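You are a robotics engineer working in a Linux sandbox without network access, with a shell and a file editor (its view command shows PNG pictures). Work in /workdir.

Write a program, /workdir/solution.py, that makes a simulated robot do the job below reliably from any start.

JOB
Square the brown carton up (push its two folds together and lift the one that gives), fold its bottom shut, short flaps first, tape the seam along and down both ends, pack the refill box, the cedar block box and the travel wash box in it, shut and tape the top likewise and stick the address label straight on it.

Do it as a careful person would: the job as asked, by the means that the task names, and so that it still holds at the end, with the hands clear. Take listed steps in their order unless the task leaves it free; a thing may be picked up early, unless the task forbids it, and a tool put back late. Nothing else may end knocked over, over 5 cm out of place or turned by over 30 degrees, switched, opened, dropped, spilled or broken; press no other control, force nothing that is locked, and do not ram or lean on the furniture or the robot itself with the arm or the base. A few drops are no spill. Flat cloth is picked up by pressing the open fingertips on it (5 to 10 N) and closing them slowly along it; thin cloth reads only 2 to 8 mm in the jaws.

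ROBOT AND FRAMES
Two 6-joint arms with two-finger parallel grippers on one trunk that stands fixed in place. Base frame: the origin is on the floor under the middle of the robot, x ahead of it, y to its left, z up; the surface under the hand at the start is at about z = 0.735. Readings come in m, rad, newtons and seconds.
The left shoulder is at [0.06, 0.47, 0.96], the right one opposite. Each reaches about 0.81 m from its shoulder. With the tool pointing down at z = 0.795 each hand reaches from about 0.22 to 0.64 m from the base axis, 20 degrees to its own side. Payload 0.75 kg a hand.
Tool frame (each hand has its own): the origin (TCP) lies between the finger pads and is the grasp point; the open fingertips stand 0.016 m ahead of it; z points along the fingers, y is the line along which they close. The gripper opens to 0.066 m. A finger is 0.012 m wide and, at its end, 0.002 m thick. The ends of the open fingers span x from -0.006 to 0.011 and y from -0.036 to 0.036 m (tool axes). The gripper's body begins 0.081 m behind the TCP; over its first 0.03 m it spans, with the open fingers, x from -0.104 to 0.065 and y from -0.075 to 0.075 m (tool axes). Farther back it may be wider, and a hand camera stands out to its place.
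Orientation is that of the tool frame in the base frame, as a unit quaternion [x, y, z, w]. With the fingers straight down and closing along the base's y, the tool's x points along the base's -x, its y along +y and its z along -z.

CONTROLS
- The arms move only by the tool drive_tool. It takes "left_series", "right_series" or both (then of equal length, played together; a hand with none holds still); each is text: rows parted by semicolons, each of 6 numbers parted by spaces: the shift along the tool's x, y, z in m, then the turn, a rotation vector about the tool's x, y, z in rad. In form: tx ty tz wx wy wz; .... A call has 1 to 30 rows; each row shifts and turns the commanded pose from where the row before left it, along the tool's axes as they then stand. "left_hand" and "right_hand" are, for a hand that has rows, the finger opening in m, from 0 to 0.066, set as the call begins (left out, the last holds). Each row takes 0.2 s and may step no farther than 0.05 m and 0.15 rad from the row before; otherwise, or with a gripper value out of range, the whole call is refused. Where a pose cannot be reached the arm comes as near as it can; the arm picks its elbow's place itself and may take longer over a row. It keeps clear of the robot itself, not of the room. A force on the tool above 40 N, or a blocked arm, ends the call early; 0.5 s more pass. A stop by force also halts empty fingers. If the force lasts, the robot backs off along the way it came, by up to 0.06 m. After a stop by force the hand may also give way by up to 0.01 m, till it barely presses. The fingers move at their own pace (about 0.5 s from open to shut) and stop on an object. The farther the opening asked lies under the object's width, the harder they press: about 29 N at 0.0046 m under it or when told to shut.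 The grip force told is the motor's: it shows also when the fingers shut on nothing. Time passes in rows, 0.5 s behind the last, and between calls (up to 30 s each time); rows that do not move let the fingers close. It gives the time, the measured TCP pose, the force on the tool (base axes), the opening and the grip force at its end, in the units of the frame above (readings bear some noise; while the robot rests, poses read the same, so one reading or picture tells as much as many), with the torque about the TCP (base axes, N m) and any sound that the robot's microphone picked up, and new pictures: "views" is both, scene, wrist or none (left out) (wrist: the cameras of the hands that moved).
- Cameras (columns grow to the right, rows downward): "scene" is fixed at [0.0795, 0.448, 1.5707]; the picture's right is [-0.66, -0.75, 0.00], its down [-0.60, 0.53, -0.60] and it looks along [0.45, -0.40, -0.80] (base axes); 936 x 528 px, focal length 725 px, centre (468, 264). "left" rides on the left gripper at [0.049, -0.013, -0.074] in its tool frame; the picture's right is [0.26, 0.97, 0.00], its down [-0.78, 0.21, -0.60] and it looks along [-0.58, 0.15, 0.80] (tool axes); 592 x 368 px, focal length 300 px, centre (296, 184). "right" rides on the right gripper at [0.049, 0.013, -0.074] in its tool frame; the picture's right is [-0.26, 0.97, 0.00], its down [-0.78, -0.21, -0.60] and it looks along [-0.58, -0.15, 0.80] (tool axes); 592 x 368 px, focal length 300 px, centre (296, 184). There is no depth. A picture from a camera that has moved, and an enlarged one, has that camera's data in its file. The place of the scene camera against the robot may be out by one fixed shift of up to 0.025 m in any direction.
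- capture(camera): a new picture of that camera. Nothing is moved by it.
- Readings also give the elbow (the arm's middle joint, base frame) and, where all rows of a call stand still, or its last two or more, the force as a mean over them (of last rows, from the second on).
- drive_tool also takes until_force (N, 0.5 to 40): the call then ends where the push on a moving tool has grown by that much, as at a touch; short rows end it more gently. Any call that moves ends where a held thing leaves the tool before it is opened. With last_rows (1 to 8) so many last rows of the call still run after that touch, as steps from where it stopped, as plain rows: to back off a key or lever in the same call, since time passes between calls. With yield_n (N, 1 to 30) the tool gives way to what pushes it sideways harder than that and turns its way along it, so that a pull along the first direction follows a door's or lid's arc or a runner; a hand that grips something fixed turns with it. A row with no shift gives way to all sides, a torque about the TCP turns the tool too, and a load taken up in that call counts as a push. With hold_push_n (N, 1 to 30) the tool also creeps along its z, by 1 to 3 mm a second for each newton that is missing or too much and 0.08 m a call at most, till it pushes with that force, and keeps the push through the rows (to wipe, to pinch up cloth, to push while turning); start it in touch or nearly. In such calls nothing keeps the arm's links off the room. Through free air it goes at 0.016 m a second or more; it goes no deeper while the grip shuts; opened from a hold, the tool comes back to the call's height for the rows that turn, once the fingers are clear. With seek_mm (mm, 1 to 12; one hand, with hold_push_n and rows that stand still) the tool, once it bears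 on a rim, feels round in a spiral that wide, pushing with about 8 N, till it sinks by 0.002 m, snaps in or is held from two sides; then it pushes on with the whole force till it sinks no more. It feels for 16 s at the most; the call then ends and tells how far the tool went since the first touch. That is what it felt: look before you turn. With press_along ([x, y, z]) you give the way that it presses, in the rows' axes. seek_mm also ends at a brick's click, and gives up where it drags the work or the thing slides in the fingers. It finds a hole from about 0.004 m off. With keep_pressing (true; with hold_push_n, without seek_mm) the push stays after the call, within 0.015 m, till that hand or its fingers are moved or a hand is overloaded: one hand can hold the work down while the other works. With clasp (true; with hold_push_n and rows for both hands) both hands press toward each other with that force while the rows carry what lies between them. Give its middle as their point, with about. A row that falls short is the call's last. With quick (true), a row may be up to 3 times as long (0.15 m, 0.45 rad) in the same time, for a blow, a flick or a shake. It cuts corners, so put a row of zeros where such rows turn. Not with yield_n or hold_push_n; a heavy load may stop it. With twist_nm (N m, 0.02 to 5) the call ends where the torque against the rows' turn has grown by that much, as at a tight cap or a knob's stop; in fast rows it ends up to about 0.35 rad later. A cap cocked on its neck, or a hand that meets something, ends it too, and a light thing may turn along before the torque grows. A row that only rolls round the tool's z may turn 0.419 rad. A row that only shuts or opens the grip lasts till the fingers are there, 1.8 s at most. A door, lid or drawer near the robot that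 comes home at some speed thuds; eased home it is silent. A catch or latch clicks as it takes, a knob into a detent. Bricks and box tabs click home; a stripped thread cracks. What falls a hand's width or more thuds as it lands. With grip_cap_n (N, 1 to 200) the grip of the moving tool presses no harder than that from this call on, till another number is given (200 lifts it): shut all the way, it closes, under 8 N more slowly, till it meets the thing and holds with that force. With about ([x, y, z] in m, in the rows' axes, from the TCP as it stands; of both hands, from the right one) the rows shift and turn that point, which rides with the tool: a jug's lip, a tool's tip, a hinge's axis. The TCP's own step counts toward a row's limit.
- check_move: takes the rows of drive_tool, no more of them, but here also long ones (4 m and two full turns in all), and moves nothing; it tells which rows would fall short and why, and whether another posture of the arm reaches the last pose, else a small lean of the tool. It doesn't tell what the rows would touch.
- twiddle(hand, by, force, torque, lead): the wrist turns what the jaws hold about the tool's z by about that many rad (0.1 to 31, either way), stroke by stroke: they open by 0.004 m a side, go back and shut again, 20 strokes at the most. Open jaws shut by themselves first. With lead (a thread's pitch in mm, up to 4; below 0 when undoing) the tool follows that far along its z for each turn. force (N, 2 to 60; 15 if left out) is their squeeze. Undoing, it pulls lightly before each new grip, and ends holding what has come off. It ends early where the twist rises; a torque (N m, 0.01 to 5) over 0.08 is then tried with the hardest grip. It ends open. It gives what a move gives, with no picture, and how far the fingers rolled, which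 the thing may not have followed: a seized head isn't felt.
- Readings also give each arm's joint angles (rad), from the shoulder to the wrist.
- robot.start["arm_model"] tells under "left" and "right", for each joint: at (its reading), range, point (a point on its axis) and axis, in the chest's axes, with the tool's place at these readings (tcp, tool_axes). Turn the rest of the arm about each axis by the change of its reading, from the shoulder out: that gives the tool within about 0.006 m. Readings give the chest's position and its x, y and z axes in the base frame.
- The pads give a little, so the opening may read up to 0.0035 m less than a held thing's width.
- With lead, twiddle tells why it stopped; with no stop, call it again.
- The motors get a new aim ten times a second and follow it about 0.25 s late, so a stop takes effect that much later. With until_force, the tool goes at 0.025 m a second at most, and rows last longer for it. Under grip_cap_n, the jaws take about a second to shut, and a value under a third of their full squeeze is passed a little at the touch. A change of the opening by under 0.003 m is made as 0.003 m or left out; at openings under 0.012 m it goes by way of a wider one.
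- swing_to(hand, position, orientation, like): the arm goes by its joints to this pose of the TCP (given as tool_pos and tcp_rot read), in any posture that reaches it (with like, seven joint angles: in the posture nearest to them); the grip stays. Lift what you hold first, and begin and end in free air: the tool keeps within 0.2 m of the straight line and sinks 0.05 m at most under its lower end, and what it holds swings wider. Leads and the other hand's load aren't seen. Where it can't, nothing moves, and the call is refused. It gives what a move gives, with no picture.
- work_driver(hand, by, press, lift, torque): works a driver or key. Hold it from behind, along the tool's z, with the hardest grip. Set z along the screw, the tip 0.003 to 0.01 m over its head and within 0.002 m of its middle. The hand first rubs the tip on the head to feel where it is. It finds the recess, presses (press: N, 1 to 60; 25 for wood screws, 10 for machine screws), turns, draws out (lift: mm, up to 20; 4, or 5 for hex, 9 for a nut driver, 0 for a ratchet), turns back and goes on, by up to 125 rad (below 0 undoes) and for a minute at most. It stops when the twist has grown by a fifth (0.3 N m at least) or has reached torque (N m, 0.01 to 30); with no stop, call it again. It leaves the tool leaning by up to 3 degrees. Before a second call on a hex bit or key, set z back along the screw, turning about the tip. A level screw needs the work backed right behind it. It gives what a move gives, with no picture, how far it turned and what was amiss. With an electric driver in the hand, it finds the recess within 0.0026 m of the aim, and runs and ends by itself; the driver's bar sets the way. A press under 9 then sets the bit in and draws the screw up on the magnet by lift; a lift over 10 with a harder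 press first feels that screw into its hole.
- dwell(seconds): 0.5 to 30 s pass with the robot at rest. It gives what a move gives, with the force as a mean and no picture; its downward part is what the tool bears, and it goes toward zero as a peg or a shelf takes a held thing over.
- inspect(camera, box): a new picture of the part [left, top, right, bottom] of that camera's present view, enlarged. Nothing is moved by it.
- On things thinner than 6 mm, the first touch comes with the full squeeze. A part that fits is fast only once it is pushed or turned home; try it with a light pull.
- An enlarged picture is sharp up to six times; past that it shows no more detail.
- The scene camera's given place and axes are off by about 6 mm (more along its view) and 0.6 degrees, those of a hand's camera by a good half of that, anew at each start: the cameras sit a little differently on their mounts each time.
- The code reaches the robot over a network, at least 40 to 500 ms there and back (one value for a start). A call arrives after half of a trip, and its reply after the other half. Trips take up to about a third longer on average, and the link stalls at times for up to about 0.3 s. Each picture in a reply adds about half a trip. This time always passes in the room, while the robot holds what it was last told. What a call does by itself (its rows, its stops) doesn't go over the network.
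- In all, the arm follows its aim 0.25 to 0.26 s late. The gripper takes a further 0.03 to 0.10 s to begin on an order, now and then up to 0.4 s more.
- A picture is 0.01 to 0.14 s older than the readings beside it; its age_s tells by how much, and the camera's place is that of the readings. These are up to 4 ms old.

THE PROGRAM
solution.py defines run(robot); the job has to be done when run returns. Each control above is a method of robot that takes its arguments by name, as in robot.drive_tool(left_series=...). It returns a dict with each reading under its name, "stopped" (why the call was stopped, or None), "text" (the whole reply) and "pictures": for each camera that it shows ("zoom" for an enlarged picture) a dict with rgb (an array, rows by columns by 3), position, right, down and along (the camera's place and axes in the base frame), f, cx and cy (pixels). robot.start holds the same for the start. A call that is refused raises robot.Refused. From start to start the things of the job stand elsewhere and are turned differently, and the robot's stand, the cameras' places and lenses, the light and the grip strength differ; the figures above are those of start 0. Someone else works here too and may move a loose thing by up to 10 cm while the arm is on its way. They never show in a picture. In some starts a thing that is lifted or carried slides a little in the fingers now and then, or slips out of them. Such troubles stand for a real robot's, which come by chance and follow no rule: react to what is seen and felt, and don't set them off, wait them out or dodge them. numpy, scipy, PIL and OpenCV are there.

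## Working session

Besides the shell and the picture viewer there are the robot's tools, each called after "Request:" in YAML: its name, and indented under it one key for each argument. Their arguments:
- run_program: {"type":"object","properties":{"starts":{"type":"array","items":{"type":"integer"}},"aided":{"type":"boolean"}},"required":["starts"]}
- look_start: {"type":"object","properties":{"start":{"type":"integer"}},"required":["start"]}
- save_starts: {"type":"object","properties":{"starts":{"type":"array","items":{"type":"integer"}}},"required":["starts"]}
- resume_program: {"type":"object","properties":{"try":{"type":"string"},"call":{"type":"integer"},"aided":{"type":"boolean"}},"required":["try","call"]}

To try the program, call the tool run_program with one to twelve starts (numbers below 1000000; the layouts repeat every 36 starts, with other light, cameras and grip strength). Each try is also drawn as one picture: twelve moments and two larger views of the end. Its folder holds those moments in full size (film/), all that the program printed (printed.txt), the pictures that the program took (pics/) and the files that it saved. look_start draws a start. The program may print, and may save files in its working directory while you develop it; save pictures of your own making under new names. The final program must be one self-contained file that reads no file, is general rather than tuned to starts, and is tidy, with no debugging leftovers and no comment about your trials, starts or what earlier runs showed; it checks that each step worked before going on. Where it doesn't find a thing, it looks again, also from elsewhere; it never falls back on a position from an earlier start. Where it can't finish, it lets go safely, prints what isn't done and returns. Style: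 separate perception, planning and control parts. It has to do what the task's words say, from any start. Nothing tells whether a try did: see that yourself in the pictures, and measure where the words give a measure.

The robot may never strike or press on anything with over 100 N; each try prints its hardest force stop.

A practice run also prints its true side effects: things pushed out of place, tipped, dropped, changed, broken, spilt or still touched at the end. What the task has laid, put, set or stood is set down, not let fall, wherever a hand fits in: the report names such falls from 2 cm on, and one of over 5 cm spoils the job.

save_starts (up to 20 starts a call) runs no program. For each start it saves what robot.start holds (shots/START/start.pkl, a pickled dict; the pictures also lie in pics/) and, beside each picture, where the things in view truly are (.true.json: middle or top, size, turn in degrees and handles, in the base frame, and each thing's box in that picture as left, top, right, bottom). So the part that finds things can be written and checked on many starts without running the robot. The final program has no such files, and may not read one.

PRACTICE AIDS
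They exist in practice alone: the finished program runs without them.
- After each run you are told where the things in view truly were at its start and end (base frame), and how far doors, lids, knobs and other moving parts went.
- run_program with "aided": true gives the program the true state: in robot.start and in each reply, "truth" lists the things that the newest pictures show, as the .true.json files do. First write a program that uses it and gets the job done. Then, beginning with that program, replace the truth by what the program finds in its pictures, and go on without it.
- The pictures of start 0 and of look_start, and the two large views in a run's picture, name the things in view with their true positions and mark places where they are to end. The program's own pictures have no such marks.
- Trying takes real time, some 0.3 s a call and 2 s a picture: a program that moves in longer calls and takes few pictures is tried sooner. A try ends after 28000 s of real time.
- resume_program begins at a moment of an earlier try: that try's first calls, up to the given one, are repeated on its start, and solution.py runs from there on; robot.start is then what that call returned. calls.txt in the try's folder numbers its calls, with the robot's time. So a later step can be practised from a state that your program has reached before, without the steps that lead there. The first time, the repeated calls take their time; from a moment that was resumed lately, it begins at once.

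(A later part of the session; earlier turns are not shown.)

```bash
cd /workdir && cat src/a_base.py src/b_shapes.py src/c_vision.py
```

```text
"""Erects, tapes, packs, shuts and labels a carton with a two-armed robot.

Parts: geometry and kinematics, perception, planning, control, and the job's steps.
Lengths are in m and forces in N. Angles are in rad in the kinematics and the
estimator, and in degrees where a hand pose is described.
"""
import contextlib
import copy
import itertools
import re
from collections import namedtuple

import cv2
import numpy as np
from scipy.spatial.transform import Rotation

# ----------------------------------------------------------------------------
# Geometry and kinematics
# ----------------------------------------------------------------------------
X, Y, Z = np.eye(3)
ZERO = NO_FORCE = np.zeros(3)
TABLE, TABLE_NEAR_EDGE, TABLE_LEFT_EDGE = 0.735, 0.25, 0.6
HANDS = ("left", "right")
OTHER = {"left": "right", "right": "left"}
MIRROR = {"left": -1, "right": 1}
SHOULDER = {"left": np.array([0.06, 0.47, 0.96]), "right": np.array([0.06, -0.47, 0.96])}
UPPER_ARM, UPPER_ARM_BEND, FOREARM, HAND_LENGTH = 0.3059, 0.1958, 0.3, 0.1997
JOINT_LOW = np.array([-3.054, -1.815, 0.035, -3.054, -1.8326, -3.054])
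JOINT_HIGH = np.array([3.054, 1.2217, 3.1067, 3.054, 2.199, 3.054])
FINGERTIP = 0.016
WIDE_OPEN = 0.066
COMPASS = np.array([[np.cos(a), np.sin(a), 0] for a in np.radians(np.arange(0, 360, 2))]).T

Pose = namedtuple("Pose", "p R")


class Failed(Exception):
    """A step did not work."""


def vec(*values):
    return np.array(values, float)


def unit(v):
    return v / np.linalg.norm(v)


def flat(v):
    return v * vec(1, 1, 0)


def heading(yaw):
    return vec(np.cos(yaw), np.sin(yaw), 0)


def bearing(v):
    return np.arctan2(v[1], v[0])


def wrap(angle, period=2 * np.pi):
    return (angle + period / 2) % period - period / 2


def swing(start, toward, degrees):
    """The unit vector `start`, turned toward the perpendicular one."""
    return start * np.cos(np.radians(degrees)) + toward * np.sin(np.radians(degrees))


def spin(axis, angle):
    """Rotation about the axis 0, 1 or 2, for one angle or an array of them."""
    i, j = (axis + 1) % 3, (axis + 2) % 3
    out = np.zeros(np.shape(angle) + (3, 3))
    out[..., axis, axis] = 1
    out[..., i, i] = out[..., j, j] = np.cos(angle)
    out[..., j, i] = np.sin(angle)
    out[..., i, j] = -out[..., j, i]
    return out


def turn(rotation_vector):
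    return cv2.Rodrigues(np.asarray(rotation_vector, float))[0]


def turn_between(first, second):
    """Rotation vector from one orientation to another, in the first one's axes."""
    return Rotation.from_matrix(first.T @ second).as_rotvec()


def frame(z, x):
    """Orientation with the given z axis and its x axis nearest to the given one."""
    z = unit(z)
    x = unit(x - z * (x @ z))
    return np.column_stack([x, np.cross(z, x), z])


def tips_at(point, orientation):
    """Tool pose that has the middle between the fingertips at the point."""
    return Pose(point - FINGERTIP * orientation[:, 2], orientation)


def shifted(pose, shift):
    return Pose(pose.p + shift, pose.R)


def compose(outer, inner):
    return Pose(outer.p + outer.R @ inner.p, outer.R @ inner.R)


def footprint_gap(first, second):
    """Distance between two convex sets of points as seen from above; below zero if they overlap."""
    return ((second @ COMPASS).min(0) - (first @ COMPASS).max(0)).max()


def chain(hand, q):
    """Elbow, wrist and tool pose for one set of joint angles or an array of them."""
    q = np.moveaxis(q, -1, 0)
    side = MIRROR[hand]
    waist = spin(2, side * q[0])
    elbow = SHOULDER[hand] + UPPER_ARM * (waist @ spin(1, q[1] + UPPER_ARM_BEND))[..., 2]
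    forearm = waist @ spin(1, q[1] + q[2])
    wrist = elbow + FOREARM * forearm[..., 2]
    tool = forearm @ spin(2, side * q[3]) @ spin(1, q[4]) @ spin(2, side * q[5])
    return elbow, wrist, Pose(wrist + HAND_LENGTH * tool[..., 2], tool)


def tool_pose(hand, q):
    return chain(hand, q)[2]


def reach(hand, pose):
    """Distance from the shoulder to the wrist at this tool pose."""
    return np.linalg.norm(pose.p - HAND_LENGTH * pose.R[:, 2] - SHOULDER[hand])


def postures(hand, pose):
    """Joint angles for a pose with the wrist bent either way, stretched out if it is too far."""
    side = MIRROR[hand]
    to_wrist = pose.p - HAND_LENGTH * pose.R[:, 2] - SHOULDER[hand]
    cosine = (to_wrist @ to_wrist - UPPER_ARM ** 2 - FOREARM ** 2) / (2 * UPPER_ARM * FOREARM)
    bend = np.arccos(np.clip(cosine, -1, 0.9995))
    lean = (np.arctan2(np.hypot(*to_wrist[:2]), to_wrist[2])
            - np.arctan2(FOREARM * np.sin(bend), UPPER_ARM + FOREARM * np.cos(bend)))
    waist = bearing(to_wrist)
    m = (spin(2, waist) @ spin(1, lean + bend)).T @ pose.R
    pitch = np.arccos(np.clip(m[2, 2], -1, 1))
    first, last = np.arctan2(m[1, 2], m[0, 2]), np.arctan2(m[2, 1], -m[2, 0])
    arm = [side * waist, lean - UPPER_ARM_BEND, bend + UPPER_ARM_BEND]
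    return [vec(*arm, side * first, pitch, side * last),
            vec(*arm, side * wrap(first + np.pi), -pitch, side * wrap(last + np.pi))]


def nearest_posture(hand, pose, near):
    return min(postures(hand, pose), key=lambda q: np.abs(q - near).sum())


def joint_margin(q):
    return min((q - JOINT_LOW).min(), (JOINT_HIGH - q).min())


def jacobian(hand, q):
    """Shift of the TCP (upper rows) and turn of the tool (lower rows) for each joint."""
    side = MIRROR[hand]
    elbow, wrist, tool = chain(hand, q)
    forearm = spin(2, side * q[0]) @ spin(1, q[1] + q[2])
    across = forearm[:, 1]
    axes = np.array([side * Z, across, across, side * forearm[:, 2],
                     (forearm @ spin(2, side * q[3]))[:, 1], side * tool.R[:, 2]])
    points = np.array([SHOULDER[hand], SHOULDER[hand], elbow, wrist, wrist, wrist])
    return np.vstack([np.cross(axes, tool.p - points).T, axes.T])


# ----------------------------------------------------------------------------
# Perception: the shapes of the robot and of the things
# ----------------------------------------------------------------------------
CUBE = np.array([[i, j, k] for i in (0, 1) for j in (0, 1) for k in (0, 1)], float)
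HALF_LENGTH, HALF_WIDTH, FLAP, CARD, SLOT = 0.11, 0.075, 0.075, 0.003, 0.003
LONG_HINGE, SHORT_HINGE = 0.0655, 0.0615
BOX_SIZES = {"refill box": vec(0.105, 0.046, 0.040),
             "travel wash box": vec(0.090, 0.044, 0.035),
             "cedar block box": vec(0.080, 0.050, 0.030)}
BOX_COLOURS = {"refill box": "green", "travel wash box": "blue", "cedar block box": "red"}
GUN_HEIGHT, LABEL_HEIGHT = 0.029, 0.075
LABEL_SIZE = vec(0.1146, 0.0772, 0)
GUN_ROLL, GUN_ROLLER = vec(0.0368, 0.0099, 0), vec(0.1415, -0.051, 0)
# The gun in the tool frame, once it has sagged to its stop in the jaws.
GUN_IN_HAND = Pose(vec(0.045, -0.017, 0.036), frame(swing(-Z, X, 49.5), swing(X, Z, 49.5)))
# Places that the tape has to cover, from the middle of the carton's top, each with the way it faces.
TAPE_SPOTS = ([(vec(-HALF_LENGTH - CARD, 0, -0.028), -X)]
              + [(along * X, Z) for along in np.linspace(-0.095, 0.095, 11)]
              + [(vec(HALF_LENGTH + CARD, 0, -0.028), X)])

# Balls (x, y, z, radius) in the tool frame that cover the gripper's body and its cameras.
HAND_BALLS = np.array([[0, 0, -0.19, 0.045], [0, 0, -0.14, 0.045], [0, 0, -0.1, 0.03],
                       [0, 0.036, -0.098, 0.024], [0, -0.036, -0.098, 0.024],
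                       [0, 0.062, -0.098, 0.022], [0, -0.062, -0.098, 0.022],
                       [-0.05, 0, -0.13, 0.028], [-0.085, 0, -0.122, 0.032],
                       [0.049, 0, -0.088, 0.028]])
FINGER_BALLS = np.array([[0.002, 0.002, 0.008, 0.009], [0.002, 0.005, -0.012, 0.014],
                         [0, 0.011, -0.038, 0.02], [0, 0.018, -0.068, 0.024]])


def arm_balls(hand, q, opening, load=()):
    """Centres and radii of balls that cover an arm, for one posture or an array of them."""
    elbow, wrist, tool = chain(hand, q)
    finger = FINGER_BALLS + vec(0, opening / 2, 0, 0)
    local = np.vstack([HAND_BALLS, finger, finger * vec(1, -1, 1, 1), np.reshape(load, (-1, 4))])
    links = [SHOULDER[hand] + (elbow - SHOULDER[hand]) * t for t in (0, 0.25, 0.5, 0.75, 1)]
    links += [elbow + (wrist - elbow) * t for t in (0.17, 0.33, 0.5, 0.67, 0.83)]
    on_hand = tool.p[..., None, :] + local[:, :3] @ np.swapaxes(tool.R, -1, -2)
    radii = np.r_[0.08, 0.06, 0.06, 0.06, 0.065, 0.055, 0.05, 0.04, 0.04, 0.04, local[:, 3]]
    return np.concatenate([np.stack(links, -2), on_hand], -2), radii


def finger_wedges(opening, margin=0.0):
    """Corners of the two fingers in the tool frame."""
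    wedge = np.array([[-0.0013, -0.0005, 0.0154], [0.0084, -0.0005, 0.0154], [0.0084, 0.0015, 0.0154],
                      [-0.023, 0.0051, -0.0485], [0.0219, 0.0271, -0.0485]]) + opening / 2 * Y
    if margin:
        wedge = np.vstack([wedge, [0.035, 0.04 + opening / 2, -0.05], [0.03, opening / 2, -0.05]])
        wedge = (wedge[:, None] + block(np.full(3, 2 * margin))).reshape(-1, 3)
    return [wedge, wedge * vec(1, -1, 1)]


def block(size, centre=ZERO):
    return (CUBE - 0.5) * size + centre


def drum(centre, radius, height, sides=28):
    rim = [radius * heading(a) for a in np.linspace(0, 2 * np.pi, sides, endpoint=False)]
    return centre + np.vstack([rim - height / 2 * Z, rim + height / 2 * Z])


def tube(shear, upper, lower):
    """The carton's walls and flaps about its middle; the flaps go front, far end, back, near end."""
    across = HALF_WIDTH * heading(shear)
    start = np.array([-HALF_LENGTH * X - across, HALF_LENGTH * X - across,
                      HALF_LENGTH * X + across, -HALF_LENGTH * X + across])
    side = np.roll(start, -1, 0) - start
    along = side / np.linalg.norm(side, axis=1, keepdims=True)
    out = np.column_stack([along[:, 1], -along[:, 0], np.zeros(4)])
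    hinge = np.outer([LONG_HINGE, SHORT_HINGE] * 2, Z)
    plates = [(start - hinge, side, 2 * hinge, CARD * out)]
    for way, angles in ((1, upper), (-1, lower)):
        cos, sin = np.cos(angles)[:, None], np.sin(angles)[:, None]
        plates.append((start + way * hinge + SLOT * along, side - 2 * SLOT * along,
                       FLAP * (way * cos * Z - sin * out), CARD * (cos * out + way * sin * Z)))
    plates = np.concatenate(plates, 1)
    return plates[0][:, None] + CUBE @ plates[1:].transpose(1, 0, 2)


def carton_middle(stance):
    """Height of the middle of the standing carton."""
    return LONG_HINGE + (FLAP if stance == "bottom up" else CARD)


class Thing:
    """Something that lies on the table at (x, y, yaw): convex parts of its colour, and other bulk."""

    def __init__(self, name, colour, parts, bulk=()):
        self.name, self.colour, self.local, self.bulk = name, colour, parts, bulk
        self.pieces = [*parts, *bulk]

    def pose(self, state):
        return Pose(vec(state[0], state[1], TABLE), spin(2, state[2]))

    def shape(self, state):
        return self.local

    def parts(self, state):
        p, rotation = self.pose(state)
        return [p + part @ rotation.T for part in self.shape(state)]

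    def corners(self, state):
        p, rotation = self.pose(state)
        return p + np.vstack([*self.shape(state), *self.bulk]) @ rotation.T


class Rigid(Thing):
    """A thing that can fall, given about its middle. It lies in one of its `rests`, or tilted and raised from it."""

    def __init__(self, name, colour, body, rests, rest=0, tilt=ZERO, rise=0.0):
        self.body, self.rests, self.rest, self.rise = body, rests, rest, rise
        self.level = not (rise or tilt.any())
        self.attitude = turn(tilt) @ rests[rest]
        self.height = rise - min((part @ rests[rest][2]).min() for group in body for part in group)
        super().__init__(name, colour, *([part @ self.attitude.T + self.height * Z for part in group] for group in body))

    def resting(self, *how):
        return Rigid(self.name, self.colour, self.body, self.rests, *how)

    def own_axes(self, state):
        p, rotation = self.pose(state)
        return Pose(p + self.height * Z, rotation @ self.attitude)

    def after_fall(self, state):
        """The shapes that it may then have, each with a first guess of its state and the spread of that."""
        return [(Tumbled(self, rest), vec(0, 0, yaw, 0, 0, 0), vec(0, 0, 0.5, 0.2, 0.2, 0.012))
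                for rest in range(len(self.rests)) for yaw in state[2] + np.arange(4) * np.pi / 2]


class Tumbled(Thing):
    """A rigid thing that may lean or lie on something. State: x, y, yaw, two tilts and a rise."""

    def __init__(self, rigid, rest):
        super().__init__(rigid.name, rigid.colour, ())
        self.rigid, self.rest = rigid, rest

    def shape(self, state):
        return self.rigid.resting(self.rest, vec(*state[3:5], 0), state[5]).local

    def sunk(self, state):
        return max(-state[5], 0)

    def at_rest(self, state):
        if np.hypot(*state[3:5]) < 0.15 and state[5] < 0.006:
            return self.rigid.resting(self.rest)
        return self.rigid.resting(self.rest, vec(*state[3:5], 0), max(state[5], 0))


class Carton(Thing):
    """State: x, y, yaw, shear, and how far the four upper flaps are folded in."""

    def __init__(self, stance="lying"):
        super().__init__("carton", "card", ())
        self.stance = stance

    def after_fall(self, state):
        yaws = (state[2], (state[2] + np.radians(-35)) / 2, np.radians(-35))
        return [(Carton(stance), np.r_[0, 0, yaw, state[3:]], vec(0, 0, 0.3, 0.15, 0.02, 0.02, 0.02, 0.02))
                for stance in ("lying", "bottom up") for yaw in yaws]

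    def sunk(self, state):
        return 0

    def at_rest(self, state):
        return self

    def shape(self, state):
        shear = state[3]
        parts = tube(shear, state[4:], np.full(4, np.pi / 2 if self.stance == "upright" else 0))
        if self.stance == "lying":
            return (parts + HALF_WIDTH * heading(shear) + CARD * Y) @ np.array([X, Z, -Y])
        return parts + carton_middle(self.stance) * Z


class Fingers(Thing):
    """The open fingers in the tool frame. State: the opening."""

    def __init__(self):
        super().__init__("fingers", "dark", ())

    def parts(self, state):
        return finger_wedges(state[0])


def flat_carton():
    """The faces that show from above, with x toward the right fold, about the lower long wall."""
    faces = ((0.0625, (-0.1107, 0.005), (0.04, 0.011)), (0.138, (-0.107, 0.005), (0.04, 0.011)),
             (0.0655, (0.04, 0.011), (0.261, 0.011)), (0.1413, (0.04, 0.011), (0.258, 0.011)),
             (0.1406, (-0.107, 0.003), (0.04, 0.003)))
    return Thing("flat carton", "card", [np.array([[x, y, z] for x, z in ends for y in (-half, half)])
                                         for half, *ends in faces])


def tape_gun():
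    """Roll, handle, strip of tape and side plate, with x toward the roller. It rests on a side or on an edge."""
    size, centre = vec(0.13, 0.021, 0.0327), vec(-0.0875, -0.0166, 0)
    handle = [block(size - 0.007 * (1 - axis), centre) for axis in (X, Y, Z)]
< truncated lines 370-682 >
...def part(self, names):
        """Indices, mean and a square root of the covariance of some groups."""
        ids = np.concatenate([self.index[name] for name in names])
        return ids, self.mean[ids], np.linalg.cholesky(self.cov[np.ix_(ids, ids)] + 1e-12 * np.eye(len(ids)))

    def learned(self, ids, root, unknowns, precision):
        """A copy that has taken up a fit of some of the unknowns."""
        gain, other = np.linalg.solve(root, self.cov[ids]).T, copy.deepcopy(self)
        other.mean += gain @ unknowns
        other.cov -= gain @ (np.eye(len(ids)) - np.linalg.inv(precision)) @ gain.T
        return other


# A thing in a picture: the share of its outline that is found there, and the estimate that would follow.
Sighting = namedtuple("Sighting", "share thing estimate")
NOT_SEEN = Sighting(0, None, None)
FAIR, GOOD = 0.55, 0.8
# Where each thing is looked for: ranges of x and y, and the yaw with its spread.
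Region = namedtuple("Region", "x y yaw yaw_spread")
REGIONS = {"flat carton": Region((0.1, 0.7), (-0.4, 0.35), -np.pi / 2, 0.4),
           "leaflet": Region((0.6, 0.95), (-0.3, 0.3), -np.pi / 2, 0.15),
           "gun": Region((0.2, 0.7), (-0.7, -0.15), -1.2, 0.4),
           "label": Region((0.35, 0.8), (-0.6, -0.12), 0, 0.45),
           **{name: Region((0.2, 0.8), (-0.2, 0.6), 0, 1.0) for name in BOX_SIZES}}
# How far a joint may stand from its reading: all the time, and besides that from posture to posture.
JOINT_OFFSET = vec(0.02, 0.012, 0.014, 0.05, 0.03, 0.04)
PLAY = vec(0.0015, 0.0015, 0.002, 0.004, 0.004, 0.004)


class World:
    """Where the things are, and how the cameras and the arms differ from what the robot tells."""

    def __init__(self):
        self.random = np.random.default_rng(1)
        self.estimate = Estimate()
        self.table = {}
        self.estimate.set("scene", 0, np.r_[[0.014] * 3, [0.01] * 3])
        for hand in HANDS:
            self.estimate.set(hand, 0, np.r_[[0.0035] * 3, [0.005] * 3, JOINT_OFFSET])
            self.estimate.set(hand + " play", 0, PLAY)
        things = [flat_carton(), leaflet(), tape_gun(), label_on_feeder(), *map(small_box, BOX_SIZES)]
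        self.things = {thing.name: thing for thing in [*things, Carton(), label_on_carton(), Fingers(), HeldGun()]}
        self.known, self.sought, self.fallen = set(), dict(REGIONS), {}
        for thing in things:
            self.estimate.set(thing.name, 0, np.ones(3))

    @property
    def carton(self):
        return self.things["carton"]

    def lose(self, name, point):
        """Takes up that a thing has fallen from about this point."""
        self.known.discard(name)
        self.fallen[name] = flat(point) + TABLE * Z
        self.sought[name] = Region(point[0] + vec(-0.3, 0.3), point[1] + vec(-0.3, 0.3), 0, 0)

    def stop_seeking(self, name):
        self.sought.pop(name, None)
        self.fallen.pop(name, None)

    def camera_groups(self, camera):
        return [camera] if camera == "scene" else [camera, camera + " play"]

    def camera_pose(self, view, estimate=None):
        return view.pose((estimate or self.estimate).part(self.camera_groups(view.camera))[1])

    def forget_play(self, view, estimate=None):
        """Takes up that a picture is from another posture than the one before."""
        if view.camera in HANDS:
            (estimate or self.estimate).set(view.camera + " play", 0, PLAY)

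    def true_joints(self, hand, motors):
        return motors + self.estimate[hand][6:]

    def place(self, name):
        return self.things[name].pose(self.estimate[name])

    def parts(self, name):
        return self.things[name].parts(self.estimate[name])

    def corners(self, name):
        return self.things[name].corners(self.estimate[name])

    def view(self, picture, camera, joints, openings):
        """Prepares a picture that was taken with the arms at the given readings."""
        view = View(picture, camera, joints)
        self.forget_play(view)
        if camera in HANDS:
            for wedge in finger_wedges(openings[camera], 0.0015):
                view.cover_solid(Pose(view.mount.p + self.estimate[camera][:3], view.mount.R), wedge)
        pose = self.camera_pose(view)
        for hand in HANDS:
            if hand != camera:
                view.cover_balls(pose, *arm_balls(hand, joints[hand], openings[hand]))
        view.cover_solid(pose, block(vec(0.5, 1.4, 0.05), vec(-0.08, 0, 0.795)))
        table = view.table_colour(pose)
        if table is not None:
            self.table[camera] = table
        view.colours = view.colours - self.table.get(camera, vec(0.06, 0.02, np.log(130))).astype(np.float32)
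        return view

    def in_front(self, view, name):
        """Pixels where another thing stands before this one."""
        pose = self.camera_pose(view)
        mask = np.zeros(view.size, np.uint8)
        if name in REGIONS and "carton" in self.known and self.carton.stance != "lying":
            paint(mask, [view.project(pose, part)[0] for part in self.parts("carton")])
        return mask > 0

    def find_fingers(self, view, opening):
        """Learns from the open fingers in a hand's picture how the camera sits on the hand."""
        view = copy.copy(view)
        view.given, view.joints, view.robot = view.mount, None, np.zeros_like(view.robot)
        self.estimate.set("fingers", opening, [0.0002])
        found = self.adopt(self.fit(view, self.things["fingers"], self.estimate))
        self.known.discard("fingers")
        return found

    def find_held_gun(self, view, hand):
        """Learns from a picture how the gun sits in a hand that has the given pose."""
        self.things["held gun"].hand = hand
        found = self.adopt(self.fit(view, self.things["held gun"], self.estimate))
        self.known.discard("held gun")
        return found

    def seen_inside(self, view, name):
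        """How large a patch of a box's colour shows in the open carton, as a share of the box's top."""
        pose = self.camera_pose(view)
        pixels, depth = view.project(pose, np.vstack(self.parts("carton")[4:8]))
        like = colour_map(view.colours, BOX_COLOURS[name]) > 0.5
        patch = paint(np.zeros(view.size, np.uint8), [pixels]) & like
        return patch.sum() * ((depth.max() + 0.1) / view.focal) ** 2 / BOX_SIZES[name][:2].prod()

    def patch(self, view, centre, normal, size):
        """Colours on a patch of the carton that is given from the middle of its top; none if it does not show."""
        camera, (origin, rotation) = self.camera_pose(view), self.place("carton")
        grid = np.mgrid[-0.5:0.5:15j, -0.5:0.5:15j].reshape(2, -1).T * size
        local = centre + grid @ np.array([np.cross(Y, normal), Y])
        points = origin + (carton_middle(self.carton.stance) + LONG_HINGE + CARD) * Z + local @ rotation.T
        pixels, depth = view.project(camera, points)
        shown = ((pixels > 2).all(1) & (pixels < vec(*view.size[::-1]) - 3).all(1) & (depth > View.NEAR)
                 & (sample(view.robot, pixels[None])[0] == 0))
        if shown.mean() < 0.6 or unit(camera.p - points.mean(0)) @ rotation @ normal < 0.25:
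            return None
        return sample(view.colours, pixels[None, shown])[0]

    def seam_is_shut(self, view):
        """Whether the middle of the top shows as even card, with no more than a slit in it."""
        colours = self.patch(view, 0.01 * X, Z, vec(0.04, 0.04))
        if colours is None:
            return False
        dev("  seam", np.percentile(colours[:, 2] - np.median(colours[:, 2]), [5, 10, 15, 25, 75, 90]), np.median(colours, 0))
        return bool((np.abs(colours[:, 2] - np.median(colours[:, 2])) < 0.35).mean() > 0.82
                    and colour_map(colours[None], "card").mean() > 0.7)

    def tape_contrast(self, view):
        """For each tape spot that shows: how much redder it is than the card beside it."""
        def redness(centre, normal):
            colours = self.patch(view, centre, normal, vec(0.01, 0.02))
            return None if colours is None else np.median(colours[:, 0] / 2 - colours[:, 1])

        found = {}
        for spot, (centre, normal) in enumerate(TAPE_SPOTS):
            middle, *sides = (redness(centre + across * Y, normal) for across in (0, -0.05, 0.05))
            sides = [side for side in sides if side is not None]
            if middle is not None and sides:
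                found[spot] = middle - np.mean(sides)
        return found

    def shown(self, view, thing, estimate):
        """The share of a thing that should show; one that fills half of the picture counts as whole."""
        pose = self.camera_pose(view, estimate)
        projected = [view.project(pose, part) for part in thing.parts(estimate[thing.name])]
        outlines = [pixels for pixels, depth in projected if depth.max() > View.NEAR]
        if not outlines:
            return 0
        whole, *areas = (cv2.contourArea(cv2.convexHull(pixels.astype(np.float32)))
                         for pixels in [np.vstack(outlines), *outlines])
        free = paint(np.zeros(view.size, np.uint8), outlines) & (view.robot == 0) & ~self.in_front(view, thing.name)
        return free.sum() / max(min(whole, sum(areas), 0.5 * free.size), 1)

    def fit(self, view, thing, estimate):
        """Fits a thing to a picture near where an estimate has it."""
        ids, mean, root = estimate.part(self.camera_groups(view.camera) + [thing.name])
        fit = Fit(view, thing, mean, root, len(ids) - len(estimate[thing.name]), self.in_front(view, thing.name))
        unknowns, precision, share = fit.refine(fit.search(self.random))
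        dev_fit(self, thing.name, fit, unknowns, share)
        if unknowns @ unknowns > 30:
            return NOT_SEEN
        return Sighting(share, thing, estimate.learned(ids, root, unknowns, precision))

    def patches(self, view, thing, height, region):
        """Where the pixels of a thing's colour lie that no known thing explains, if they are at this height."""
        pose, taken = self.camera_pose(view), np.zeros(view.size, np.uint8)
        for other in self.known - {thing.name, "flat carton"}:
            paint(taken, [view.project(pose, part)[0] for part in self.parts(other)])
        mask = (colour_map(view.colours, thing.colour) > 0.5) & (cv2.dilate(taken, np.ones((7, 7))) == 0)
        rows, columns = np.nonzero(cv2.morphologyEx(mask.astype(np.uint8), cv2.MORPH_OPEN, np.ones((2, 2))))
        rays = np.c_[(np.c_[columns, rows] - view.centre) / view.focal, np.ones(len(rows))] @ pose.R.T
        rays = rays[rays[:, 2] < -0.1]
        points = pose.p + rays * ((TABLE + height - pose.p[2]) / rays[:, 2:])
        low, high = np.c_[region.x, region.y]
        return points[((points[:, :2] > low) & (points[:, :2] < high)).all(1)]

    def discover(self, view, thing, region, state, spread):
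        """Looks for a thing anywhere in a region, starting from the largest patches of its colour."""
        corners, best = np.vstack(thing.shape(state)), NOT_SEEN
        middle, size = corners.mean(0), np.ptp(corners, axis=0).max()
        points = self.patches(view, thing, middle[2], region)
        for _ in range(3):
            if len(points) < 30 or best.share > 0.7:
                break
            some = points[::len(points) // 400 + 1]
            seed = some[np.argmax((np.linalg.norm(some - some[:, None], axis=-1) < 0.45 * size).sum(1))]
            near = np.linalg.norm(points - seed, axis=1) < 0.6 * size
            estimate, origin = copy.deepcopy(self.estimate), points[near].mean(0) - spin(2, state[2]) @ middle
            estimate.set(thing.name, np.r_[origin[:2], state[2:]], np.r_[[0.01 + 0.15 * size] * 2, spread[2:]])
            sighting = self.fit(view, thing, estimate)
            if sighting.share > best.share and self.shown(view, thing, sighting.estimate) > 0.5:
                best = sighting
            points = points[~near]
        return best

    def adopt(self, sighting, least=FAIR):
        """Learns from a sighting if it is good enough; tells whether it is."""
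        if sighting.share < least:
            return False
        self.estimate.mean, self.estimate.cov = sighting.estimate.mean, sighting.estimate.cov
        self.known.add(sighting.thing.name)
        self.stop_seeking(sighting.thing.name)
        return True

    def see(self, view, name, least=FAIR, may_have_moved=True):
        """Finds a thing where it is expected, or else anywhere near; tells whether it was found."""
        thing, near = self.things[name], NOT_SEEN
        state, spread = self.estimate[name], self.estimate.spread(name)
        if name in self.known:
            shown = self.shown(view, thing, self.estimate)
            if shown > 0.25:
                near = self.fit(view, thing, self.estimate)
            if shown < 0.5 or not may_have_moved or near.share > (FAIR if name == "carton" else 0.72):
                return self.adopt(near, least)
        region = self.sought.get(name) or Region(state[0] + vec(-0.2, 0.2), state[1] + vec(-0.2, 0.2), state[2], 0.4)
        state[2], spread[2] = region.yaw, region.yaw_spread
        rival = self.discover(view, thing, region, state, spread)
        return self.adopt(rival if near.share < FAIR or rival.share > near.share + 0.15 else near, least)

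    def guesses(self, view, name):
        """The likeliest ways in which a fallen thing lies, by one picture."""
        self.forget_play(view)
        found = [self.discover(view, thing, self.sought[name], state, spread)
                 for thing, state, spread in self.things[name].after_fall(self.estimate[name])]
        return sorted((guess for guess in found if guess.share > 0.4), key=lambda guess: -guess.share)[:4]

    def best_guess(self, views, name):
        """The way of lying that fits several pictures best; its share is a mean over them."""
        best = NOT_SEEN
        for first in views:
            for total, thing, estimate in self.guesses(first, name):
                for view in (view for view in views if view is not first):
                    self.forget_play(view, estimate)
                    sighting = self.fit(view, thing, estimate)
                    total += sighting.share
                    estimate = sighting.estimate if sighting.share > 0.4 else estimate
                share = total / len(views) - 15 * thing.sunk(estimate[name])
                dev_guess(self, first, [Sighting(share, thing, estimate)], False)
                best = max(best, Sighting(share, thing, estimate), key=lambda guess: guess.share)
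        return best

    def accept(self, guess):
        """Takes up how a fallen thing lies, and nothing else that the guess would teach."""
        name = guess.thing.name
        size = len(self.estimate[name])
        self.things[name] = guess.thing.at_rest(guess.estimate[name])
        self.estimate.set(name, guess.estimate[name][:size], guess.estimate.spread(name)[:size] + 0.003)
        self.known.add(name)
        self.stop_seeking(name)
```

```bash
cd /workdir && sed -n 190,243p src/b_shapes.py; sed -n 1,270p src/c_vision.py
```

```text
    return Thing("flat carton", "card", [np.array([[x, y, z] for x, z in ends for y in (-half, half)])
                                         for half, *ends in faces])


def tape_gun():
    """Roll, handle, strip of tape and side plate, with x toward the roller. It rests on a side or on an edge."""
    size, centre = vec(0.13, 0.021, 0.0327), vec(-0.0875, -0.0166, 0)
    handle = [block(size - 0.007 * (1 - axis), centre) for axis in (X, Y, Z)]
    strip = [[x, y, z] for x, y in ((0.085, 0.031), (0.128, -0.055)) for z in (-0.024, 0.024)]
    plate = [[x, y, -0.028] for x, y in ((-0.038, 0.022), (0.07, 0.021), (0.15, -0.05), (0.143, -0.06), (-0.038, -0.032))]
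    parts = [drum(GUN_ROLL, 0.0532, 0.049), np.vstack(handle), np.array(strip), np.array(plate)]
    bulk = [block(vec(0.024, 0.024, 0.058), GUN_ROLLER), block(vec(0.13, 0.05, 0.058), vec(0.06, -0.02, 0))]
    on_edge = [spin(0, -np.pi / 2) @ spin(2, np.radians(-20.8)), spin(0, np.pi / 2) @ spin(2, np.radians(6.7))]
    return Rigid("gun", "gun", (parts, bulk), [np.eye(3), spin(0, np.pi), *on_edge])


class HeldGun(Thing):
    """The gun in a hand that stands still. State: how it is shifted and turned in the jaws, in its own axes."""

    SPREAD = vec(0.005, 0.002, 0.004, 0.025, 0.1, 0.035)

    def __init__(self):
        super().__init__("held gun", "gun", tape_gun().body[0])
        self.hand = None

    def in_hand(self, state):
        axes = GUN_IN_HAND.R
        return compose(Pose(axes @ state[:3], turn(axes @ state[3:])), GUN_IN_HAND)

    def pose(self, state):
        return compose(self.hand, self.in_hand(state))


def leaflet():
    face = [[x, y, z] for x in (-0.211, 0.211) for y, z in ((-0.095, 0.001), (0.056, 0.262))]
    return Thing("leaflet", "white", [np.array(face)])


def label_on_feeder():
    """With x away from the label's free edge."""
    feeder = block(vec(0.125, 0.12, LABEL_HEIGHT), vec(0.026, 0, LABEL_HEIGHT / 2))
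    return Thing("label", "white", [block(LABEL_SIZE, LABEL_HEIGHT * Z)], [feeder])


def label_on_carton():
    return Thing("stuck label", "white", [block(LABEL_SIZE, (2 * carton_middle("upright") + 0.001) * Z)])


def small_box(name):
    """It rests flat or on its side."""
    body = [block(BOX_SIZES[name] - vec(0, 0.001, 0.002))], []
    return Rigid(name, BOX_COLOURS[name], body, [np.eye(3), spin(0, np.pi / 2)])


# ----------------------------------------------------------------------------
# Perception: pictures, and one estimate of the things and of the robot's own errors
# ----------------------------------------------------------------------------
def ramp(value, low, high):
    return np.clip((value - low) / (high - low), 0, 1)


def log_colours(rgb):
    """Warmth (red over blue), greenness and brightness of each pixel."""
    red, green, blue = np.log(cv2.split(rgb + 4))
    return np.dstack([red - blue, green - (red + blue) / 2, (red + green + blue) / 3])


def colour_map(colours, name):
    """How much each pixel looks like the named colour, given its colours against the table's."""
    warm, green, bright = cv2.split(colours)
    if name == "white":
        return ramp(bright, 0.15, 0.3) * ramp(-np.abs(warm), -0.48, -0.38)
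    if name == "dark":
        return ramp(-bright, 0.45, 0.75)
    if name == "card":
        return ramp(warm, 0.28, 0.42) * ramp(green, -0.18, -0.1) * ramp(-green, -0.35, -0.28)
    if name == "green":
        return ramp(green, 0.1, 0.18) * ramp(2 * green - warm, 0.05, 0.2) * ramp(bright, -1.6, -1.3)
    if name == "blue":
        return ramp(-warm, 0.2, 0.35) * np.maximum(ramp(bright, -0.8, -0.5), ramp(-warm, 0.55, 0.7))
    red = ramp(-green, 0.1, 0.2) * ramp(warm, 0.25, 0.45) * ramp(bright, -1.9, -1.6)
    return red if name == "red" else np.maximum(red, ramp(warm, 0.85, 1.05))


def sample(image, points):
    return cv2.remap(image, points.astype(np.float32), None, cv2.INTER_LINEAR,
                     borderMode=cv2.BORDER_REPLICATE)


def paint(canvas, outlines, value=1):
    for corners in outlines:
        hull = cv2.convexHull(np.clip(corners * 8, -2e5, 2e5).astype(np.int32))
        cv2.fillConvexPoly(canvas, hull, value, shift=3)
    return canvas


class View:
    """One picture: its camera, its colours, and what the robot hides in it."""

    NEAR = 0.02

    def __init__(self, picture, camera, joints):
        self.camera = camera
        self.rgb = cv2.GaussianBlur(picture["rgb"].astype(np.float32), (0, 0), 0.7)
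        self.size = self.rgb.shape[:2]
        self.focal, self.centre = picture["f"], vec(picture["cx"], picture["cy"]) - 0.5
        self.given = Pose(vec(*picture["position"]), frame(vec(*picture["along"]), vec(*picture["right"])))
        self.joints = joints.get(camera)
        if self.joints is not None:
            tool = tool_pose(camera, self.joints)
            self.mount = Pose(tool.R.T @ (self.given.p - tool.p), tool.R.T @ self.given.R)
        self.colours = log_colours(self.rgb)
        self.robot = np.zeros(self.size, np.uint8)

    def pose(self, errors):
        """The camera's true pose for the given errors of its mount and of its arm."""
        if self.joints is None:
            return Pose(self.given.p + errors[:3], turn(errors[3:6]) @ self.given.R)
        tool = tool_pose(self.camera, self.joints + errors[6:12] + errors[12:])
        return Pose(tool.p + tool.R @ (self.mount.p + errors[:3]),
                    tool.R @ turn(errors[3:6]) @ self.mount.R)

    def project(self, pose, points):
        """Pixels and depths of points."""
        local = (points - pose.p) @ pose.R
        depth = np.maximum(local[..., 2:], self.NEAR)
        return self.centre + self.focal * local[..., :2] / depth, depth[..., 0]

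    def table_colour(self, pose):
        """Median colour of the bare table top, or None if too little of it shows."""
        grid = np.mgrid[0.26:0.7:0.008, -0.5:0.6:0.008].reshape(2, -1).T
        pixels, depth = self.project(pose, np.c_[grid, np.full(len(grid), TABLE)])
        shown = (pixels > 0).all(1) & (pixels < self.size[::-1]).all(1) & (depth > self.NEAR)
        if shown.sum() < 100:
            return None
        colours = sample(self.colours, pixels[None, shown])[0]
        grey = (np.abs(colours[:, 0] - 0.06) < 0.25) & (np.abs(colours[:, 1] - 0.02) < 0.12)
        colours = colours[grey & (colours[:, 2] > np.log(70))]
        return np.median(colours, 0) if len(colours) > 100 else None

    def cover_balls(self, pose, centres, radii):
        pixels, depth = self.project(pose, centres)
        for pixel, distance, radius in zip(pixels, depth, radii):
            if distance > radius + self.NEAR:
                size = self.focal * (radius + 0.012) / distance
                cv2.circle(self.robot, tuple(int(v) for v in pixel), int(size), 1, -1)

    def cover_solid(self, pose, corners):
        """Marks what a convex solid hides; the part of it behind the camera is cut off."""
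        depth = (corners - pose.p) @ pose.R[:, 2] - self.NEAR
        cuts = [a + (b - a) * da / (da - db) for a, da in zip(corners, depth) if da > 0
                for b, db in zip(corners, depth) if db <= 0]
        if depth.max() > 0:
            paint(self.robot, [self.project(pose, np.vstack([corners[depth > 0], *cuts]))[0]])


class Fit:
    """Fits a thing's outline to a picture. The unknowns are in standard deviations of the estimate."""

    def __init__(self, view, thing, mean, root, camera_size, in_front):
        self.view, self.thing, self.mean, self.root, self.split = view, thing, mean, root, camera_size
        self.cuts = np.cumsum([len(part) for part in thing.parts(mean[camera_size:])])[:-1]
        self.millimetre = view.focal * 0.001 / np.median(self.corners(np.zeros(len(mean)))[1])
        self.like = colour_map(view.colours, thing.colour)
        if thing.name in BOX_SIZES:
            size = 2 * int(12 * self.millimetre) + 3
            beside = cv2.dilate(cv2.blur(self.like, (3, 3)), np.ones((size, size), np.uint8))
            self.like = np.maximum(self.like, beside * colour_map(view.colours, "white"))
        dark = (view.colours[..., 2] < -1.0) & (thing.colour not in ("white", "dark"))
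        self.hidden = (((view.robot > 0) | dark) & (self.like < 0.5) | in_front).astype(np.float32)

    def corners(self, unknowns):
        state = self.mean + self.root @ unknowns
        points = np.vstack(self.thing.parts(state[self.split:]))
        return self.view.project(self.view.pose(state[:self.split]), points)

    def split_parts(self, pixels):
        """Corner indices of the coloured parts, and of the gun's grey side plate if that hides them."""
        parts = np.split(np.arange(len(pixels)), self.cuts)
        if self.thing.colour != "gun":
            return parts, []
        facing = cv2.contourArea(pixels[parts[-1]].astype(np.float32), oriented=True) < 0
        return parts[:-1], parts[-1:] * facing

    def slopes(self, unknowns):
        """How the corners' pixels move with each unknown."""
        here = self.corners(unknowns)[0]
        return np.stack([self.corners(unknowns + 1e-3 * step)[0] - here
                         for step in np.eye(len(unknowns))], -1) / 1e-3

    def search(self, random):
        """Rough fit: the pose whose silhouette best covers the thing's colour and nothing else."""
        unknowns = np.zeros(len(self.mean))
        slopes = self.slopes(unknowns)
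        _, spread, modes = np.linalg.svd(slopes.reshape(-1, len(unknowns)), full_matrices=False)
        spread = spread / np.sqrt(len(slopes))
        modes, spread = modes[spread > 0.7], spread[spread > 0.7]
        if not len(spread):
            return unknowns
        extent = np.ptp(self.corners(unknowns)[0], axis=0).max()
        scale = min(1, max(70 / extent, 0.12))
        like, hidden = (cv2.resize(image, None, fx=scale, fy=scale, interpolation=cv2.INTER_AREA)
                        for image in (self.like, self.hidden))
        inside, around = (2 * like - 1) * (1 - hidden), ramp(like, 0.3, 1) * (1 - hidden)

        def cover(weights):
            pixels = (self.corners(weights @ modes)[0] + 0.5) * scale - 0.5
            parts, screens = ([pixels[part] for part in group] for group in self.split_parts(pixels))
            return paint(paint(np.zeros(like.shape, np.uint8), parts), screens, 0)

        area = max(cover(0 * spread).sum(), 0.1 * (extent * scale) ** 2)

        def score(weights):
            mask = cover(weights)
            ring = cv2.dilate(mask, np.ones((9, 9), np.uint8)) - mask
            fit = np.vdot(inside, mask) - np.vdot(around, ring)
            return 60 * fit / area - 0.5 * weights @ weights

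        count = int(np.clip(np.prod(np.maximum(8 * spread[:3] / extent, 1)) * 60, 80, 1500))
        tried = [0 * spread] + list(random.standard_normal((count, len(spread))))
        ranked = [(score(weights), weights) for weights in tried]
        for step in np.geomspace(min(spread[0], extent / 3), 0.7 / scale, 12):
            ranked = sorted(ranked, key=lambda entry: -entry[0])[:12]
            for index in random.integers(12, size=60) * random.integers(1, 3, size=60) // 2:
                weights = ranked[index][1] + random.standard_normal(len(spread)) * np.minimum(
                    0.6, step / spread) * (random.random(len(spread)) < 0.6)
                ranked.append((score(weights), weights))
        return max(ranked, key=lambda entry: entry[0])[1] @ modes

    def outline(self, pixels, depth):
        """Points on the silhouette: the two corners each lies between, its place and its normal."""
        parts, screens = self.split_parts(pixels)
        filled = paint(np.zeros(self.view.size, np.uint8), [pixels[part] for part in parts + screens])
        found = []
        for part in parts:
            hull = part[cv2.convexHull(pixels[part].astype(np.float32), returnPoints=False)[:, 0]]
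            for first, second in zip(hull, np.roll(hull, -1)):
                edge = pixels[second] - pixels[first]
                length = np.hypot(*edge)
                if length > 1 and min(depth[first], depth[second]) > View.NEAR:
                    count = int(min(length / 4, 400)) + 1
                    found += [(first, second, (i + 0.5) / count, edge[1] / length, -edge[0] / length,
                               length / count) for i in range(count)]
        found = np.reshape(found, (-1, 6))
        first, second = found[:, :2].T.astype(int)
        share, normal, length = found[:, 2:3], found[:, 3:5], found[:, 5]
        points = pixels[first] * (1 - share) + pixels[second] * share
        keep = (points > 5).all(1) & (points < np.array(self.view.size[::-1]) - 6).all(1)
        if keep.any():
            keep &= sample(filled.astype(np.float32), (points + 1.8 * normal)[None])[0] < 0.3
        return first[keep], second[keep], share[keep], points[keep], normal[keep], length[keep]

    def edges(self, points, normals, span):
        """Distance along each normal to the thing's edge, whether one is there, and whether it would show."""
        steps = np.arange(-span - 4, span + 5)
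        line = points[:, None] + steps[:, None] * normals[:, None]
        rgb, like, hidden = (sample(image, line) for image in (self.view.rgb, self.like, self.hidden))

        def at(values, shift):
            return values[:, 4 + shift:len(steps) - 4 + shift]

        slope = np.linalg.norm(at(rgb, 1) - at(rgb, -1), axis=-1)
        contrast = (at(like, -2) + at(like, -3) - at(like, 2) - at(like, 3)) / 2
        covered = np.maximum(at(hidden, 3), at(hidden, 4))
        merit = np.sqrt(slope) * ramp(contrast, 0.15, 0.5) * (1 - covered)
        best = np.argmax((merit * np.exp(-(steps[4:-4] / span) ** 2))[:, 1:-1], 1) + 1
        rows = np.arange(len(points))
        before, peak, after = (slope[rows, best + shift] for shift in (-1, 0, 1))
        fine = np.clip((after - before) / 2 / np.maximum(2 * peak - before - after, 1e-3), -1, 1)
        return best - span + fine, merit[rows, best] > 1.5, covered[:, span] < 0.5

    def refine(self, unknowns):
        """Fine fit to the edges. Gives the unknowns, their precision, and the share of the outline found."""
        noise = np.hypot(0.4, 0.7 * self.millimetre)
        precision = np.eye(len(unknowns))
        for span in np.geomspace(4 + 10 * self.millimetre, 3 + 2 * self.millimetre, 6).astype(int):
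            first, second, share, points, normal, length = self.outline(*self.corners(unknowns))
            if len(points) < 10:
                return unknowns, precision, 0
            offset, found, shown = self.edges(points, normal, span)
            slopes = self.slopes(unknowns)
            rows = np.einsum("nc,ncu->nu", normal, slopes[first] * (1 - share[..., None])
                             + slopes[second] * share[..., None])
            step = np.zeros(len(unknowns))
            for tolerance in np.geomspace(span / 2, 1.5 * noise, 5):
                trust = found / (1 + ((offset - rows @ step) / tolerance) ** 2) ** 2
                weight = trust * length / (10 + 25 * self.millimetre) / noise ** 2
                precision = np.eye(len(unknowns)) + rows.T @ (rows * weight[:, None])
                step = np.linalg.solve(precision, rows.T @ (weight * offset) - unknowns)
            unknowns = unknowns + step
        matched = length @ (found & (np.abs(offset - rows @ step) < 2.5 * noise))
        return unknowns, precision, matched / max(length @ (shown | found), 80 * self.millimetre, 30)


class Estimate:
    """One Gaussian belief over named groups of unknowns."""

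    def __init__(self):
        self.mean, self.cov, self.index = np.zeros(0), np.zeros((0, 0)), {}

    def __getitem__(self, name):
        return self.mean[self.index[name]]

    def spread(self, name):
        return np.sqrt(self.cov.diagonal()[self.index[name]])

    def set(self, name, mean, spread):
        """Replaces what is known of a group."""
        if len(self.index.get(name, ())) != len(spread):
            self.index[name] = len(self.mean) + np.arange(len(spread))
            self.mean, self.cov = np.pad(self.mean, (0, len(spread))), np.pad(self.cov, (0, len(spread)))
        ids = self.index[name]
        self.mean[ids] = mean
        self.cov[ids, :] = self.cov[:, ids] = 0
        self.loosen(name, spread)

    def loosen(self, name, spread):
        ids = self.index[name]
        self.cov[ids, ids] += np.square(spread)

    def part(self, names):
        """Indices, mean and a square root of the covariance of some groups."""
        ids = np.concatenate([self.index[name] for name in names])
        return ids, self.mean[ids], np.linalg.cholesky(self.cov[np.ix_(ids, ids)] + 1e-12 * np.eye(len(ids)))
```

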